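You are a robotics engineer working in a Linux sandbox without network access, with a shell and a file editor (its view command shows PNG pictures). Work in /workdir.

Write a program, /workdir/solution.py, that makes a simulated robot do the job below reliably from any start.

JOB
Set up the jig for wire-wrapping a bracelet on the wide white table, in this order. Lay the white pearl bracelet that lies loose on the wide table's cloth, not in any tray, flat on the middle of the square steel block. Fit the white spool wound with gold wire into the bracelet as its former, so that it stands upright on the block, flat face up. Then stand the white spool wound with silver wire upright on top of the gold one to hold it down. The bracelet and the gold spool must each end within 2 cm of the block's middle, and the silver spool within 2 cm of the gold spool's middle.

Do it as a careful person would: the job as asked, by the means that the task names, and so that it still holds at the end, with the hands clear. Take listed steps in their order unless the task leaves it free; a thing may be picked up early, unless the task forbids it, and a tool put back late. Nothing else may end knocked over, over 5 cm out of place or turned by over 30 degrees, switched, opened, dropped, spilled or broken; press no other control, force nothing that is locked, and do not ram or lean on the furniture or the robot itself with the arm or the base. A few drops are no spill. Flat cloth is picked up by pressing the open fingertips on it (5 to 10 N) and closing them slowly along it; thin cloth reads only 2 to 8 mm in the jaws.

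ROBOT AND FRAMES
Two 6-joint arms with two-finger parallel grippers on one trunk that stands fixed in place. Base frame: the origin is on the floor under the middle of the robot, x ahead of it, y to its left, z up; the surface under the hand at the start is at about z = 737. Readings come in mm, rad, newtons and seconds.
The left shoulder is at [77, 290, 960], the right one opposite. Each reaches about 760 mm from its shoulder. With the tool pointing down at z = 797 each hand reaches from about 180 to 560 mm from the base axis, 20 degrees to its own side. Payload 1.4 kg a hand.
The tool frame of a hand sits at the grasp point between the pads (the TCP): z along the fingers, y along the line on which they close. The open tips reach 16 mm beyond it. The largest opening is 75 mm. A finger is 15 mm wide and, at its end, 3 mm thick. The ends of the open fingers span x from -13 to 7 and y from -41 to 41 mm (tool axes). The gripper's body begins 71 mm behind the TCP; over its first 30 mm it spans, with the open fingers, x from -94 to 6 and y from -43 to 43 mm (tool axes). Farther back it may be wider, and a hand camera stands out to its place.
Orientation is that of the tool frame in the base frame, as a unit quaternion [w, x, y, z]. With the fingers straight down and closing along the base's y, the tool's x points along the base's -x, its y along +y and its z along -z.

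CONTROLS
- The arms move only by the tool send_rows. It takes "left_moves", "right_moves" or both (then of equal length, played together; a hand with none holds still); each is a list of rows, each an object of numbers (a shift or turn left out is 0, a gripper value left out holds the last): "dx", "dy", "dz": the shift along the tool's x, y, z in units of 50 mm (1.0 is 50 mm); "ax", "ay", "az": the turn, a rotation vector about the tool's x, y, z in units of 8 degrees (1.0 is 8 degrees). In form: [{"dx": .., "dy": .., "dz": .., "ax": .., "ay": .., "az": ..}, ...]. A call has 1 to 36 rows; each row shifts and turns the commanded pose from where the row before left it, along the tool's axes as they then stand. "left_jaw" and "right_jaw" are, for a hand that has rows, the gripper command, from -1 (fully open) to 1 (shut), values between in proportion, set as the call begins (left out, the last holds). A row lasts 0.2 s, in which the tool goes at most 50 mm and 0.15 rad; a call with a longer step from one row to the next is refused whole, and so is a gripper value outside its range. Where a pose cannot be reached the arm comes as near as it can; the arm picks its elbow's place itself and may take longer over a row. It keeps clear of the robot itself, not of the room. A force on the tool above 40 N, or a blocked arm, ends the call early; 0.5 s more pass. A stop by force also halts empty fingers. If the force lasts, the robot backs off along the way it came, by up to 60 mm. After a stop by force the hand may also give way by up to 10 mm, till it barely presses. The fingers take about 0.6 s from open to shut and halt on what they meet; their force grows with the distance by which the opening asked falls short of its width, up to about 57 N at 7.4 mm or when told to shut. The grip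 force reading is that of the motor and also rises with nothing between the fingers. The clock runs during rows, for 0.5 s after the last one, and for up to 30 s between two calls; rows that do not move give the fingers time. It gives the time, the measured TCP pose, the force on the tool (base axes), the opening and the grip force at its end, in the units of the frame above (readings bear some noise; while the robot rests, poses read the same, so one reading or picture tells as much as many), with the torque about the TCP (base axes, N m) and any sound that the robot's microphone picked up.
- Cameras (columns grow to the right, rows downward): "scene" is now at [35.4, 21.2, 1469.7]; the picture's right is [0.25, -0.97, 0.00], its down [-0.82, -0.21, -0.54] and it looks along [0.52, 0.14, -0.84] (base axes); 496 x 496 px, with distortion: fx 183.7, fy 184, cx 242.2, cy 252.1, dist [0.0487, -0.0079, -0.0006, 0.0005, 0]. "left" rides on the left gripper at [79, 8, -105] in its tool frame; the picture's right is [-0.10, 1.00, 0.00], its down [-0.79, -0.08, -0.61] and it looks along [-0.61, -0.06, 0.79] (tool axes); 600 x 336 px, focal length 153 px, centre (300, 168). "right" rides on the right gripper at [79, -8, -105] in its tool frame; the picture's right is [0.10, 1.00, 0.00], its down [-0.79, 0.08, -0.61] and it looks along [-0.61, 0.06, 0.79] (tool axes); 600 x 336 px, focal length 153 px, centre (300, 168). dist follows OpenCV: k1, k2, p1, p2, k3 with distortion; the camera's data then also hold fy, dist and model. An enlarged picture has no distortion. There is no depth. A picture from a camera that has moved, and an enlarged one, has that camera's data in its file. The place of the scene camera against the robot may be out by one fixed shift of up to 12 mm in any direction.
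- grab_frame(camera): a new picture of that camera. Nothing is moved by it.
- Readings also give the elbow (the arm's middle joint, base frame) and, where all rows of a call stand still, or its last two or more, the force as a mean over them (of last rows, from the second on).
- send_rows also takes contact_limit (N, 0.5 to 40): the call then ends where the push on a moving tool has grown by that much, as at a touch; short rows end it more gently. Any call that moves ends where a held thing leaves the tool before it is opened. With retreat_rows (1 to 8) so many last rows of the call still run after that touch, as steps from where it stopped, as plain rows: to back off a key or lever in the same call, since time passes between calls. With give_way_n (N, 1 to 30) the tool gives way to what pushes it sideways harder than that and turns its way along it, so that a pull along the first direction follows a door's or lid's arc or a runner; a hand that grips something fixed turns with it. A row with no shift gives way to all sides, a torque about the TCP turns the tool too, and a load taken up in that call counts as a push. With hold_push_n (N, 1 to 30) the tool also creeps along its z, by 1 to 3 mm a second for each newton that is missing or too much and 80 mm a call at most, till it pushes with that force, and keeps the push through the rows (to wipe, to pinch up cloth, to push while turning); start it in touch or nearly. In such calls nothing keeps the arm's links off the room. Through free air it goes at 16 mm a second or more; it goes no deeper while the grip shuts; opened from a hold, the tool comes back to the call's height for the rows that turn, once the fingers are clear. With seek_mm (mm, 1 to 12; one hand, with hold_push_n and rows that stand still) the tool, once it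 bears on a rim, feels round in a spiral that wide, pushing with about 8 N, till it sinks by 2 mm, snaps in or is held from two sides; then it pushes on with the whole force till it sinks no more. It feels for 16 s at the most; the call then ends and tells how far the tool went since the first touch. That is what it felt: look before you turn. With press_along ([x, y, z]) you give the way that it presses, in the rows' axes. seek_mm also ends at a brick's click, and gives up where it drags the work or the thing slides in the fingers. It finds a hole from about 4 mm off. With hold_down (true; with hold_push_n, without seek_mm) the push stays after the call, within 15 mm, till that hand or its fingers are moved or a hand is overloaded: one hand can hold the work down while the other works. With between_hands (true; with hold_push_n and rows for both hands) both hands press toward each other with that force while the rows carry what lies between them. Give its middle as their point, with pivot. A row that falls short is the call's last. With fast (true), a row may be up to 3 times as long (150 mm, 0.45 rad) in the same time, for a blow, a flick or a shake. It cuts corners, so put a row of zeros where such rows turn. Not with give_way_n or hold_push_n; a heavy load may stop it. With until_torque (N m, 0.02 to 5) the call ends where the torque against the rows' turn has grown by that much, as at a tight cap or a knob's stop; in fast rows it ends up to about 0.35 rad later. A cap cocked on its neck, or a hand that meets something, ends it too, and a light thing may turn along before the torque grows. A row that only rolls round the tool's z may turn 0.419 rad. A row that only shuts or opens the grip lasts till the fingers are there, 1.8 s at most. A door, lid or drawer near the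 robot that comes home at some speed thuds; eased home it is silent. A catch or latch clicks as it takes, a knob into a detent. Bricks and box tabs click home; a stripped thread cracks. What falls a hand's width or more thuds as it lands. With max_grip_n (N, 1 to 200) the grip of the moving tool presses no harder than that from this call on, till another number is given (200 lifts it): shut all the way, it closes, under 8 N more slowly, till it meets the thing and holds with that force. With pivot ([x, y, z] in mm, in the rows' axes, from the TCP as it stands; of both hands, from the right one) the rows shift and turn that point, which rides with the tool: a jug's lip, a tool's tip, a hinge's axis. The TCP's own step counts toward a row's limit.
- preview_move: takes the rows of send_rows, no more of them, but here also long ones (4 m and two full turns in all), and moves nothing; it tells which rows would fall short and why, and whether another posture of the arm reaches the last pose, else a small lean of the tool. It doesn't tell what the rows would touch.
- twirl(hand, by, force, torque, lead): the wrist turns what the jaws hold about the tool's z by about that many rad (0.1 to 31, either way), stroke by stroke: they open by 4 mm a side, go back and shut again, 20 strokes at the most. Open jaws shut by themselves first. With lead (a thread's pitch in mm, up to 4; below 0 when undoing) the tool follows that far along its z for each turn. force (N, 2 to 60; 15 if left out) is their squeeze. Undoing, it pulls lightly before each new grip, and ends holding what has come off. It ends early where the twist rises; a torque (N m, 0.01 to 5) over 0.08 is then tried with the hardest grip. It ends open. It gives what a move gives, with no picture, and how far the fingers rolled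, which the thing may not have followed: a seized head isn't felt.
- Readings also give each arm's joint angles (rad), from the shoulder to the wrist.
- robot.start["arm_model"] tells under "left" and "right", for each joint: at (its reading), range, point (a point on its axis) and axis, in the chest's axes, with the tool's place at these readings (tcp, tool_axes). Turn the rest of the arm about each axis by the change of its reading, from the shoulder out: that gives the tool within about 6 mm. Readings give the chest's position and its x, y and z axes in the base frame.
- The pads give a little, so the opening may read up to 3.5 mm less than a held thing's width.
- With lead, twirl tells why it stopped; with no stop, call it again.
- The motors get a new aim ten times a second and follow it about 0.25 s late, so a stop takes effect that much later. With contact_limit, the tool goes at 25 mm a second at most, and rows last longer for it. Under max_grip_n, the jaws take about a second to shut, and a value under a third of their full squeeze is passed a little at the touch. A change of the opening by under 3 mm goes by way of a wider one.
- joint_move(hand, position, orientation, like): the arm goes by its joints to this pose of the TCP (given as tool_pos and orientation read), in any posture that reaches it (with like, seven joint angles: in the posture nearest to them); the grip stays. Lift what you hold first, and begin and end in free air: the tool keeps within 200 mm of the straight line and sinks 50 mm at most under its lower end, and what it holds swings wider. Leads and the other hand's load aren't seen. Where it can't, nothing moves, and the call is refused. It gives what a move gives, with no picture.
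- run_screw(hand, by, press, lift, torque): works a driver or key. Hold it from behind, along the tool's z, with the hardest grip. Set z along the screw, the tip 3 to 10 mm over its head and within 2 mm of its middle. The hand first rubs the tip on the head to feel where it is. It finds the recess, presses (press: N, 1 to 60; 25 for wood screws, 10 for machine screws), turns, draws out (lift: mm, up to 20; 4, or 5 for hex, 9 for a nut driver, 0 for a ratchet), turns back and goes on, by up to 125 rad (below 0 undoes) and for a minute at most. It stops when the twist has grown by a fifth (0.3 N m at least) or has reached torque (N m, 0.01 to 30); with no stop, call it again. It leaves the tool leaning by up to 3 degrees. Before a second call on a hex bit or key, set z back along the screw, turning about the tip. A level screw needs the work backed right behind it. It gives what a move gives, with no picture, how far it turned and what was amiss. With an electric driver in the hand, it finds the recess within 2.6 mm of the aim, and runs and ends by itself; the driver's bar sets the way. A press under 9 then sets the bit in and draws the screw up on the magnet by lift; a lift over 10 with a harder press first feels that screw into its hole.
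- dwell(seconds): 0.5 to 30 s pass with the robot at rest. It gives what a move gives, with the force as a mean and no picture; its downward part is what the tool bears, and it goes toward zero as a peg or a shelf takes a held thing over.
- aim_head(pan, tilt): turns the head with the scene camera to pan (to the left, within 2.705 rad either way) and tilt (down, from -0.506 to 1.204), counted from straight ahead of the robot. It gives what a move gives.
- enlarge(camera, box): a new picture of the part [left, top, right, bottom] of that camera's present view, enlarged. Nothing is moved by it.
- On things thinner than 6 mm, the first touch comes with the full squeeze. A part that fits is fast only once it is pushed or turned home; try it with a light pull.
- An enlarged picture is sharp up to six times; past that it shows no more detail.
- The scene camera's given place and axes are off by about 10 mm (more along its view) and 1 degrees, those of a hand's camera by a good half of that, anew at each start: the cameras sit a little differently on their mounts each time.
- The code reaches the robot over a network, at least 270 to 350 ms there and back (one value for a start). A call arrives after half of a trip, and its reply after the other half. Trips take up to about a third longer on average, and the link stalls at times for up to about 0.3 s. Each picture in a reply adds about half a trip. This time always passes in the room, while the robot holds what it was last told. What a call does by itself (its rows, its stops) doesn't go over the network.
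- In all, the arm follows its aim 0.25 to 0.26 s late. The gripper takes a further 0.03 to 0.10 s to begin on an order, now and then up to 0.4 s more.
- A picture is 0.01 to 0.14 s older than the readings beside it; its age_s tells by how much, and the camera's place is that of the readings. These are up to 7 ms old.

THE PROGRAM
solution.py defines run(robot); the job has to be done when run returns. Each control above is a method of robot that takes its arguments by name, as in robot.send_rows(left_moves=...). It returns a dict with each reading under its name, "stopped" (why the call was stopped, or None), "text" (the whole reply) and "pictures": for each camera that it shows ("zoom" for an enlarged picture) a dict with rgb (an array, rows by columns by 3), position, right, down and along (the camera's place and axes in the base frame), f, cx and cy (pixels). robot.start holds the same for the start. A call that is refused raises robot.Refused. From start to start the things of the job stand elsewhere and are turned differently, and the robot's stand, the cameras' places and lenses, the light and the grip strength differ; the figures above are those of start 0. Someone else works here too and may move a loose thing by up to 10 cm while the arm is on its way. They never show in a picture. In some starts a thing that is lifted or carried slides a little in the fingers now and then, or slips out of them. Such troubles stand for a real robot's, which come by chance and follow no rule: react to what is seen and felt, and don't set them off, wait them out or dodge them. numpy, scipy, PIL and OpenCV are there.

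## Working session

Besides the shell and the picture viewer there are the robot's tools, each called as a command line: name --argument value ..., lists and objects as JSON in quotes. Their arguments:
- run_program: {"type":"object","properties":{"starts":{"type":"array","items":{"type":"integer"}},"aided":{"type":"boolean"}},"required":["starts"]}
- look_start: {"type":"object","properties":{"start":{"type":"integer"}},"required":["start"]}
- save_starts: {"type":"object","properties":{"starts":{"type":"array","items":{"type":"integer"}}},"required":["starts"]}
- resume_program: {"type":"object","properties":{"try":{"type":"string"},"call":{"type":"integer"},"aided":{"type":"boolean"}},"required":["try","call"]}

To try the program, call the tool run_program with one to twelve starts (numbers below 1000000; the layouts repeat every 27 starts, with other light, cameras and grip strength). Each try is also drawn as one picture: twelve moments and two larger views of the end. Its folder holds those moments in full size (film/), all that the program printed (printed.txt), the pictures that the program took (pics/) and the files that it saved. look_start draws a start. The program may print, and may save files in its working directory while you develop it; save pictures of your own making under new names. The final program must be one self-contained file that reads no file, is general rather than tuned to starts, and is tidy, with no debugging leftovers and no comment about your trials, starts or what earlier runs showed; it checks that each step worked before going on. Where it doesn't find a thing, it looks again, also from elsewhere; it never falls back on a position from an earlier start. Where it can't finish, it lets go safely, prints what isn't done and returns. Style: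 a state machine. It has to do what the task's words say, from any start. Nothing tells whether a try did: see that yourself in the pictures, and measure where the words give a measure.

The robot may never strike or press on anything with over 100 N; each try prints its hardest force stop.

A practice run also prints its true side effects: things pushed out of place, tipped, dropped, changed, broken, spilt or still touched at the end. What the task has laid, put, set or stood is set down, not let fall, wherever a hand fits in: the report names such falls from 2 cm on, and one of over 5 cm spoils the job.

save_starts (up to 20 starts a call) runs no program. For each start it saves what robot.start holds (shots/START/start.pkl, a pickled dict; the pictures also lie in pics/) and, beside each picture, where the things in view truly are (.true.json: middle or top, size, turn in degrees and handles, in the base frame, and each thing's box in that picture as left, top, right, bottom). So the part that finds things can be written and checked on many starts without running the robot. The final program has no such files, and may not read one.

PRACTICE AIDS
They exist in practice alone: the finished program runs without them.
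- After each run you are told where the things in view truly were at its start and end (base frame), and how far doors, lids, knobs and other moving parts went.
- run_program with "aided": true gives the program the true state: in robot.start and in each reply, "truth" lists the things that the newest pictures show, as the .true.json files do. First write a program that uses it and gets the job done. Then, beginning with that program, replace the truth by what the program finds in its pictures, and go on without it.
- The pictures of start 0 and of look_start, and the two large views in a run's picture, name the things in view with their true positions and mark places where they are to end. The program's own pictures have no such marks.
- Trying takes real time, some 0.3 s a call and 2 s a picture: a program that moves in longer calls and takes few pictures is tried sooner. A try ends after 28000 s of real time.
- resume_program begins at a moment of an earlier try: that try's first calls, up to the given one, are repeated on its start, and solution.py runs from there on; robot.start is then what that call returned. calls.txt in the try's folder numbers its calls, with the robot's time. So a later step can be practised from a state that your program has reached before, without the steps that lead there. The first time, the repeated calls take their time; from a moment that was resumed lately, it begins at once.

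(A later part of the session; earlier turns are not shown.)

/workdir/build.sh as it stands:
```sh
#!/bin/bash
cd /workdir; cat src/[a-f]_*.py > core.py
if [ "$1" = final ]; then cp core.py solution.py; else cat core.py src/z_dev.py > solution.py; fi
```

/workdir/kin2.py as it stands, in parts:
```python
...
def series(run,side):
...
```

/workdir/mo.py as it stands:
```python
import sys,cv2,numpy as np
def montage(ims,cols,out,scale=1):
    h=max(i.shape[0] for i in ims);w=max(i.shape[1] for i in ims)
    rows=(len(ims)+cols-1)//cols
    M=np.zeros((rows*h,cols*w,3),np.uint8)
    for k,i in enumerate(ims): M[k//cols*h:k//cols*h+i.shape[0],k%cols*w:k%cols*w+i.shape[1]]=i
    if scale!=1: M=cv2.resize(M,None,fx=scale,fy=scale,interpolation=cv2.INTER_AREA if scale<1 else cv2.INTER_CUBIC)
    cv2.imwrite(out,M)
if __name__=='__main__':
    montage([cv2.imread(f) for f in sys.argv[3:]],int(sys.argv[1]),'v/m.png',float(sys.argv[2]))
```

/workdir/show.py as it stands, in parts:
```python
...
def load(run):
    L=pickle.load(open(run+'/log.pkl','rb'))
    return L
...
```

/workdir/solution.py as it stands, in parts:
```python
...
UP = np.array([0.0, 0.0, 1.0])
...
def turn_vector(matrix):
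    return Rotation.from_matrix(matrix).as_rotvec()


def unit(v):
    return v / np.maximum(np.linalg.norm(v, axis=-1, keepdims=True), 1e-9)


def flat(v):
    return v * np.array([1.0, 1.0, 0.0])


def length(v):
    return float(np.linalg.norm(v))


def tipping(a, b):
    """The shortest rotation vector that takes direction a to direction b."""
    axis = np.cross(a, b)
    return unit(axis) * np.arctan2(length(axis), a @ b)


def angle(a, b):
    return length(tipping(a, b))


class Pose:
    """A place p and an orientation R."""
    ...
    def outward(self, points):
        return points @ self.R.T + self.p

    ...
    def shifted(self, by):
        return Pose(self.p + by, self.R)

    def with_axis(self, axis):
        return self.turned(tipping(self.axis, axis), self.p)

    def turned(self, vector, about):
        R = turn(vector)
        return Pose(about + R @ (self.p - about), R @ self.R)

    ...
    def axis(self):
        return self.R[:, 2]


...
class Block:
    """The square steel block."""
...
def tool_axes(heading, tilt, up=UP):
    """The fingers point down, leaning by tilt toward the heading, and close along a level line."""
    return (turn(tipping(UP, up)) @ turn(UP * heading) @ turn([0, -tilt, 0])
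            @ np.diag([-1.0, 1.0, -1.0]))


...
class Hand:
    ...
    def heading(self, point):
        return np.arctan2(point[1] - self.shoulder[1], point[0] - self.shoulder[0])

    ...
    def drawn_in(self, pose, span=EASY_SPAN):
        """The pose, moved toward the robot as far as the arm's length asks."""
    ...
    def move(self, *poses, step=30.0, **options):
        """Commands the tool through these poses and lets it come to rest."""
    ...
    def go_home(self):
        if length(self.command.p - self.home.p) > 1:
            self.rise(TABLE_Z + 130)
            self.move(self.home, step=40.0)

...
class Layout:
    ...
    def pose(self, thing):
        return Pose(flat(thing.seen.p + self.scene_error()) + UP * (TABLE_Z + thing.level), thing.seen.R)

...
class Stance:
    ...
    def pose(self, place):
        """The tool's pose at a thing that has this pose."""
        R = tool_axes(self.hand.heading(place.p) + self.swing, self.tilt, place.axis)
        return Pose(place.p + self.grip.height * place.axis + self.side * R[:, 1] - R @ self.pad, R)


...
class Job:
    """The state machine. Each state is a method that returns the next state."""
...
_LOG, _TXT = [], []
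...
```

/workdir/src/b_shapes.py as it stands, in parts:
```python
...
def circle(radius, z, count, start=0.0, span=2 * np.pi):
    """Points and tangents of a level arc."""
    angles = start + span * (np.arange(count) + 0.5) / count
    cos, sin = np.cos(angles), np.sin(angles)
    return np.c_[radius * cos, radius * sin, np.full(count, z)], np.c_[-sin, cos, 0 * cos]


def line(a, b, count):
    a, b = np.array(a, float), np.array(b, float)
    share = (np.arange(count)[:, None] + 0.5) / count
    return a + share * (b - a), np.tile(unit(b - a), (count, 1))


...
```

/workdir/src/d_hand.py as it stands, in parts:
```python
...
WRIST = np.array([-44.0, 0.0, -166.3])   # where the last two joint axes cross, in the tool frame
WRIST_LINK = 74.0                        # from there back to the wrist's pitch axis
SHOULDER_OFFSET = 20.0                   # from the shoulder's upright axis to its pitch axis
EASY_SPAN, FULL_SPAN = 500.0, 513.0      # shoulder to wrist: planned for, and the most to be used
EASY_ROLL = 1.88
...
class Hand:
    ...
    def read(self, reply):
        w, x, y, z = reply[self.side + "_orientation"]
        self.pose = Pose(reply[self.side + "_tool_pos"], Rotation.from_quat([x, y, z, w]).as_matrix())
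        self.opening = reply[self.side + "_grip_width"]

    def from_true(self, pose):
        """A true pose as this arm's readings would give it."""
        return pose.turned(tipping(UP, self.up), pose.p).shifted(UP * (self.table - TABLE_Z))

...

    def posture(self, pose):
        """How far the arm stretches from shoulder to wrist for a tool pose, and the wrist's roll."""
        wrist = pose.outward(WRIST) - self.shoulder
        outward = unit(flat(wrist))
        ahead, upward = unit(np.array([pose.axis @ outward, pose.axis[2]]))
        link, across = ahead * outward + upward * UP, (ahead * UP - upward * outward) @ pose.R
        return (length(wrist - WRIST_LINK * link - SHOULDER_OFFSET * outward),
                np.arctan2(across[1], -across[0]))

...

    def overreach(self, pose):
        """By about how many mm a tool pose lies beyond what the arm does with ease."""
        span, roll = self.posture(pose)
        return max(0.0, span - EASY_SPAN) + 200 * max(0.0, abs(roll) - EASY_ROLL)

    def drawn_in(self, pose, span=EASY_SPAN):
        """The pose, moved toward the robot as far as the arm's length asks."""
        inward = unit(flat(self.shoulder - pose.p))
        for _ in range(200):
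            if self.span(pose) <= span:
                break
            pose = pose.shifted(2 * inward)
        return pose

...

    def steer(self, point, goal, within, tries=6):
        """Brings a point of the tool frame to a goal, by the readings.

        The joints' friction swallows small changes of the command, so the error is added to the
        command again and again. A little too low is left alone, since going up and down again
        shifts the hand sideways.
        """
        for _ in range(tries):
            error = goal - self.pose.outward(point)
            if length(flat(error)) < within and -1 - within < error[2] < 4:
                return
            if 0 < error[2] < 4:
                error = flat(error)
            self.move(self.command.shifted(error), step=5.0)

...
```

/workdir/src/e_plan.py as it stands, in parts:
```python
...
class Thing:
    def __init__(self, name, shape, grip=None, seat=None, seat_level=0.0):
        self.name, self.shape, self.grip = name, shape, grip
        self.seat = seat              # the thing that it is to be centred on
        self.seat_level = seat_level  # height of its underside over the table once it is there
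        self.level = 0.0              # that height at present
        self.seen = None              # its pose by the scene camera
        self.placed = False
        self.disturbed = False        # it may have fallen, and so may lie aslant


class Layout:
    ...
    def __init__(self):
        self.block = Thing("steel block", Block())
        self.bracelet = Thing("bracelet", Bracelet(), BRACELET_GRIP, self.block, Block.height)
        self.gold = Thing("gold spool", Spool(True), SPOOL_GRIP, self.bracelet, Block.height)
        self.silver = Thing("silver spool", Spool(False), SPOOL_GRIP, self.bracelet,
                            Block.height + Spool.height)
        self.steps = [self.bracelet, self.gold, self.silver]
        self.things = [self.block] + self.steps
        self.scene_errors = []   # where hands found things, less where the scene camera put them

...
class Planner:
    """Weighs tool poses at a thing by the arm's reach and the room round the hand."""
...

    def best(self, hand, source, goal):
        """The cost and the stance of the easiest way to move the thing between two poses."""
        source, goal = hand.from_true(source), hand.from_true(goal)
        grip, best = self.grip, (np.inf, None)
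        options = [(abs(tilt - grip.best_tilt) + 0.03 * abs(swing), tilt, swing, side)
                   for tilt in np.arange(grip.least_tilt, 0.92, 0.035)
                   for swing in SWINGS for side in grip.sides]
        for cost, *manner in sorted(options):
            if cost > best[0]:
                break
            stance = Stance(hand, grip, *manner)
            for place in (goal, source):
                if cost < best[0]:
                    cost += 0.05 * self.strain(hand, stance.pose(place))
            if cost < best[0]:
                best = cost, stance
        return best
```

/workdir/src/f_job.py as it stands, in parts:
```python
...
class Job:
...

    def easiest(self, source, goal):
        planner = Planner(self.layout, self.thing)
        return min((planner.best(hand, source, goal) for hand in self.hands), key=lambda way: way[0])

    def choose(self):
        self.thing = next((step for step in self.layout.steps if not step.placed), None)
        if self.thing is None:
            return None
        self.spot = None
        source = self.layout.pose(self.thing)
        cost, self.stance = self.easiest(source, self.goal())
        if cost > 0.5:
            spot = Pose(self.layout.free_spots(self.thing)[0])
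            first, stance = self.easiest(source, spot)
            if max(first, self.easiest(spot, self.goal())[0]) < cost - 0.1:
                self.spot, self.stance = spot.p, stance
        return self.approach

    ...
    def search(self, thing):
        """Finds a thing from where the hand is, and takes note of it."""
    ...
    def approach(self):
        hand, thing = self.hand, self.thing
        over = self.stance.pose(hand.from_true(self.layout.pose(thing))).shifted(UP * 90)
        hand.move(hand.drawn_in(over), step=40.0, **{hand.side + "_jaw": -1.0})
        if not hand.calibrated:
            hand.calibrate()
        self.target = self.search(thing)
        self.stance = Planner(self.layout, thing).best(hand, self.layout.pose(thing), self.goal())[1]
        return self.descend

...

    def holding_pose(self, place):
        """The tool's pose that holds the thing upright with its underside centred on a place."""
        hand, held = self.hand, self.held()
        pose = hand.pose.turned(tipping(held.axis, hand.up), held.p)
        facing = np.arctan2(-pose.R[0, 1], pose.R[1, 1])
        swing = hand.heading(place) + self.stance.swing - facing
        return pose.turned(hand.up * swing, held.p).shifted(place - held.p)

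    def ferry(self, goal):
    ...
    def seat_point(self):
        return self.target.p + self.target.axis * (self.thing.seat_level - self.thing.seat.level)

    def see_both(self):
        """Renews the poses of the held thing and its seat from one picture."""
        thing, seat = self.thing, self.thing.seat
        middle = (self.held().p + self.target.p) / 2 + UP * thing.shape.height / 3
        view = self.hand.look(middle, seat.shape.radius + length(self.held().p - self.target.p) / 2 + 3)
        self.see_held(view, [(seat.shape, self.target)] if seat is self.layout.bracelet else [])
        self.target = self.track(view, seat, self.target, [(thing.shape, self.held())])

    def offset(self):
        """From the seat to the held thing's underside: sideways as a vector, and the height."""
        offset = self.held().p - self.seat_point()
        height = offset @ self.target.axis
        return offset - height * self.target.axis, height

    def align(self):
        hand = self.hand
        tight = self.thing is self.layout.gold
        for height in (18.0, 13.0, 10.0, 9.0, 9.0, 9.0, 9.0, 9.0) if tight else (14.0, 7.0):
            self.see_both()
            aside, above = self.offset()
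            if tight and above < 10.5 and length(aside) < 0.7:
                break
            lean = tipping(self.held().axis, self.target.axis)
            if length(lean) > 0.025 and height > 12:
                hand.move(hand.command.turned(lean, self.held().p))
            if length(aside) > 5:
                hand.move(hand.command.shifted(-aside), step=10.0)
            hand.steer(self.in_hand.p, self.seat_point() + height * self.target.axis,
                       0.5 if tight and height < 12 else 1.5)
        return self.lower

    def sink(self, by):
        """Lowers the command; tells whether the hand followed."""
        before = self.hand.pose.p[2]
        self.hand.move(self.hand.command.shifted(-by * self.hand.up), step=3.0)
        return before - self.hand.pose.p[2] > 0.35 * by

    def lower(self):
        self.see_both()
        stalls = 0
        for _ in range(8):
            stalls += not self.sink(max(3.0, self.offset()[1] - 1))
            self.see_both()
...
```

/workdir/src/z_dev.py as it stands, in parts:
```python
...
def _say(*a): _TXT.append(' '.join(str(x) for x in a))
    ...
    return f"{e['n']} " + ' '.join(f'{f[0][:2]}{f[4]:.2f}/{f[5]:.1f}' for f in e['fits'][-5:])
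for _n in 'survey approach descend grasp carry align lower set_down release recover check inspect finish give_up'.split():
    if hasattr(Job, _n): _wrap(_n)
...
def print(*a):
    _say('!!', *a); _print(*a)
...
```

```bash
cd /workdir && cat > kin3.py <<'EOF'
from kin2 import *
import re,sys
np.set_printoptions(precision=0,suppress=True,linewidth=170)
def states(run):
    o={};cur=''
    for l in open(f'runs/{run}/trace.txt'):
        if l.startswith('=='): cur=' '.join(l.split()[1:3])
        m=re.match(r'\s+(\d+) mv',l)
        if m:o[int(m.group(1))]=cur
    return o
if __name__=='__main__':
  for run,side in (('008_start0','right'),('008_start0','left'),('008_start3','left'),('009_start7','right'),('009_start7','left')):
    A,S=series(run,side); st=states(run)
    for held in (0,1):
        out=f'{run} {side[0]} held{held} '
        for j in range(6):
            for sg in (-1,1):
                v=[1000*(b['qc']-b['q'])[j] for a,b in zip(S,S[1:]) if sg*(b['q']-a['q'])[j]>0.003 and st.get(b['n'],'').split()[0] in ('descend','carry','align','approach') and (40<b['r'][side+'_grip_width']<60)==held and (run[:3]!='009' or b['n']<135)]
                out+=(f'{np.median(v):4.0f}±{1.48*np.median(np.abs(v-np.median(v))):<2.0f}' if len(v)>1 else '   -   ')
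            out+='|'
        print(out)
EOF
python3 kin3.py
```

```text
008_start0 r held0   -5±0    4±4 | -17±1   14±11|  -8±5   -2±9 |  -2±5    6±3 |  -6±1    -   |  -6±2    -   |
008_start0 r held1    -      -   |   -      -   |   -      -   |   -      -   |   -      -   |   -      -   |
008_start0 l held0   -6±1    2±3 |   -     15±4 |  -7±9    2±8 |  -4±5    0±3 |   8±1    -   |   -      1±4 |
008_start0 l held1   -4±0    1±1 | -14±8    9±3 | -15±10  -4±3 |  -2±0    8±5 |  -2±6    -   |  -3±1   -1±1 |
008_start3 l held0   -1±1    2±0 | -17±1   14±4 | -19±7   -1±7 |  -4±5   10±4 |  -4±6    3±3 |  -5±2   -1±4 |
008_start3 l held1   -2±4    3±2 | -10±13  10±5 | -12±5   -7±18|   0±10  -2±6 |   1±1   -2±2 |   -      -   |
009_start7 r held0   -4±1    1±2 | -16±2   10±3 | -23±13  -2±10|  -4±8   11±9 |  -2±3    1±3 |   -      2±2 |
009_start7 r held1   -1±2    -   |  -5±2    6±3 | -16±4    9±5 |  -0±23   6±4 |   -      -   |   -      -   |
009_start7 l held0    -      4±3 |   -     17±1 | -16±1   -6±1 |  -1±6    -   |  -2±9    -   |   -      -   |
009_start7 l held1    -      -   |  -8±10   -   | -20±14   -   |   -      9±13|   -      -   |   -      -   |
```

```bash
cd /workdir && ./build.sh && cat >> solution.py <<'EOF'

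class Arm:
    def __init__(s,st,side):
        m=st['arm_model'][side]; k=[0,1,3,4,5,6]; c=np.array(st['chest position'])
        s.at=np.array(m['at'])[k]; s.pt=np.array(m['point'])[k]+c; s.ax=unit(np.array(m['axis'])[k]); s.k=k
        s.tool=Pose(np.array(m['tcp'])+c,Rotation.from_matrix(np.array(m['tool_axes']).T).as_matrix())
    def fk(s,q):
        T=Pose(np.zeros(3)); cols=[]
        for a,p,d in zip(s.ax,s.pt,q-s.at):
            cols.append((T.R@a,T.outward(p))); T=T@Pose(np.zeros(3)).turned(a*d,p)
        P=T@s.tool
        return P,np.array([np.r_[np.cross(a,P.p-p),a] for a,p in cols]).T
    def ik(s,P,q):
        for _ in range(6):
            Q,J=s.fk(q); q=q+np.linalg.solve(J,np.r_[P.p-Q.p,turn_vector(P.R@Q.R.T)])
        return q
def _exp(self):
    out=[]; rng=np.random.default_rng(0)
    for h in self.hands: h.go_home()
    for hand,p,t in ((self.hands[0],[440,-30,880],0.3),(self.hands[1],[560,-40,860],0.6)):
        A=Arm(self.robot.start,hand.side); p=np.array(p,float)
        hand.move(hand.drawn_in(Pose(p,tool_axes(hand.heading(p),t)),490))
        q0=A.ik(hand.command,np.array(_LOG[-1]['r'][hand.side+'_joint angles'])[A.k])
        seq=list(range(4,33,4))+list(range(28,-33,-4))+list(range(-28,33,4))
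        seq=[np.full(6,v)*[1,1,-1,1,1,1] for v in seq]+[rng.uniform(-30,30,6) for _ in range(25)]
        for v in seq:
            hand.move(A.fk(q0+v/1000)[0],step=8.0)
            qr=np.array(_LOG[-1]['r'][hand.side+'_joint angles'])[A.k]
            out.append((hand.side,v,1000*(qr-q0),1000*(A.ik(hand.pose,qr)-q0),hand.pose.p))
        hand.go_home()
    _pickle.dump(out,open('hyst.pkl','wb'))
Job.survey=_exp
EOF
```

```text
(no output)
```

run_program --starts '[5]'

```text
start 5: the program ran to its end; ended at 216 s after 137 calls; force stops 0; side effects: none; picture: runs/011_start5/film.png
truly, at the start (base frame, mm): pearl bracelet middle [391.0, 2.0, 749.0], turned 66.0 degrees; steel bench block middle [525.0, 60.0, 755.0], turned -4.0 degrees; wire spool middle [623.0, 51.0, 758.0], turned 77.0 degrees; wire spool middle [406.0, 133.0, 758.0], turned 91.0 degrees; resin bottle cap middle [507.0, -585.0, 806.0], turned -17.0 degrees; silicone mat middle [500.0, -310.0, 746.0], turned -1.0 degrees; gingham napkin middle [500.0, -310.0, 745.0], its own corners [[374.0, -457.0, 745.0], [619.0, -463.0, 745.0], [626.0, -163.0, 745.0], [381.0, -157.0, 745.0]], 100% lying open; small resin bottle middle [507.0, -585.0, 770.0], turned -17.0 degrees; necklace cord middle [461.0, -656.0, 746.0]; ultraviolet torch middle [564.0, -637.0, 790.0], turned 48.0 degrees; silicone mat middle [510.0, 411.0, 746.0], turned 7.0 degrees; lemon napkin middle [510.0, 411.0, 745.0], its own corners [[384.0, 264.0, 745.0], [629.0, 258.0, 745.0], [636.0, 558.0, 745.0], [391.0, 564.0, 745.0]], 100% lying open
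truly, at the end (base frame, mm): pearl bracelet middle [391.0, 2.0, 749.0], turned 66.0 degrees; steel bench block middle [525.0, 60.0, 755.0], turned -4.0 degrees; wire spool middle [623.0, 51.0, 758.0], turned 77.0 degrees; wire spool middle [406.0, 133.0, 758.0], turned 91.0 degrees; silicone mat middle [510.0, 411.0, 746.0], turned 7.0 degrees; silicone mat middle [500.0, -310.0, 746.0], turned -1.0 degrees; lemon napkin middle [510.0, 411.0, 745.0], its own corners [[384.0, 264.0, 745.0], [629.0, 258.0, 745.0], [636.0, 558.0, 745.0], [391.0, 564.0, 745.0]], 100% lying open; gingham napkin middle [500.0, -310.0, 745.0], its own corners [[374.0, -457.0, 745.0], [619.0, -463.0, 745.0], [626.0, -163.0, 745.0], [381.0, -157.0, 745.0]], 100% lying open; resin bottle cap middle [507.0, -585.0, 806.0], turned -17.0 degrees; small resin bottle middle [507.0, -585.0, 770.0], turned -17.0 degrees; necklace cord middle [461.0, -656.0, 746.0]; ultraviolet torch middle [564.0, -637.0, 790.0], turned 48.0 degrees; stirring stick middle [681.0, -401.0, 746.0], turned 13.0 degrees; stirring stick middle [697.0, -398.0, 746.0], turned 13.0 degrees; ultraviolet torch button middle [563.0, 742.0, 838.0], slid to -0.0 (shut 0.0, open 2.0)
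truly, parts that move: ultraviolet torch button slides from 0 (shut) to 2 (open) mm: -0 at the start, -0 to -0 on the way, -0 at the end
```

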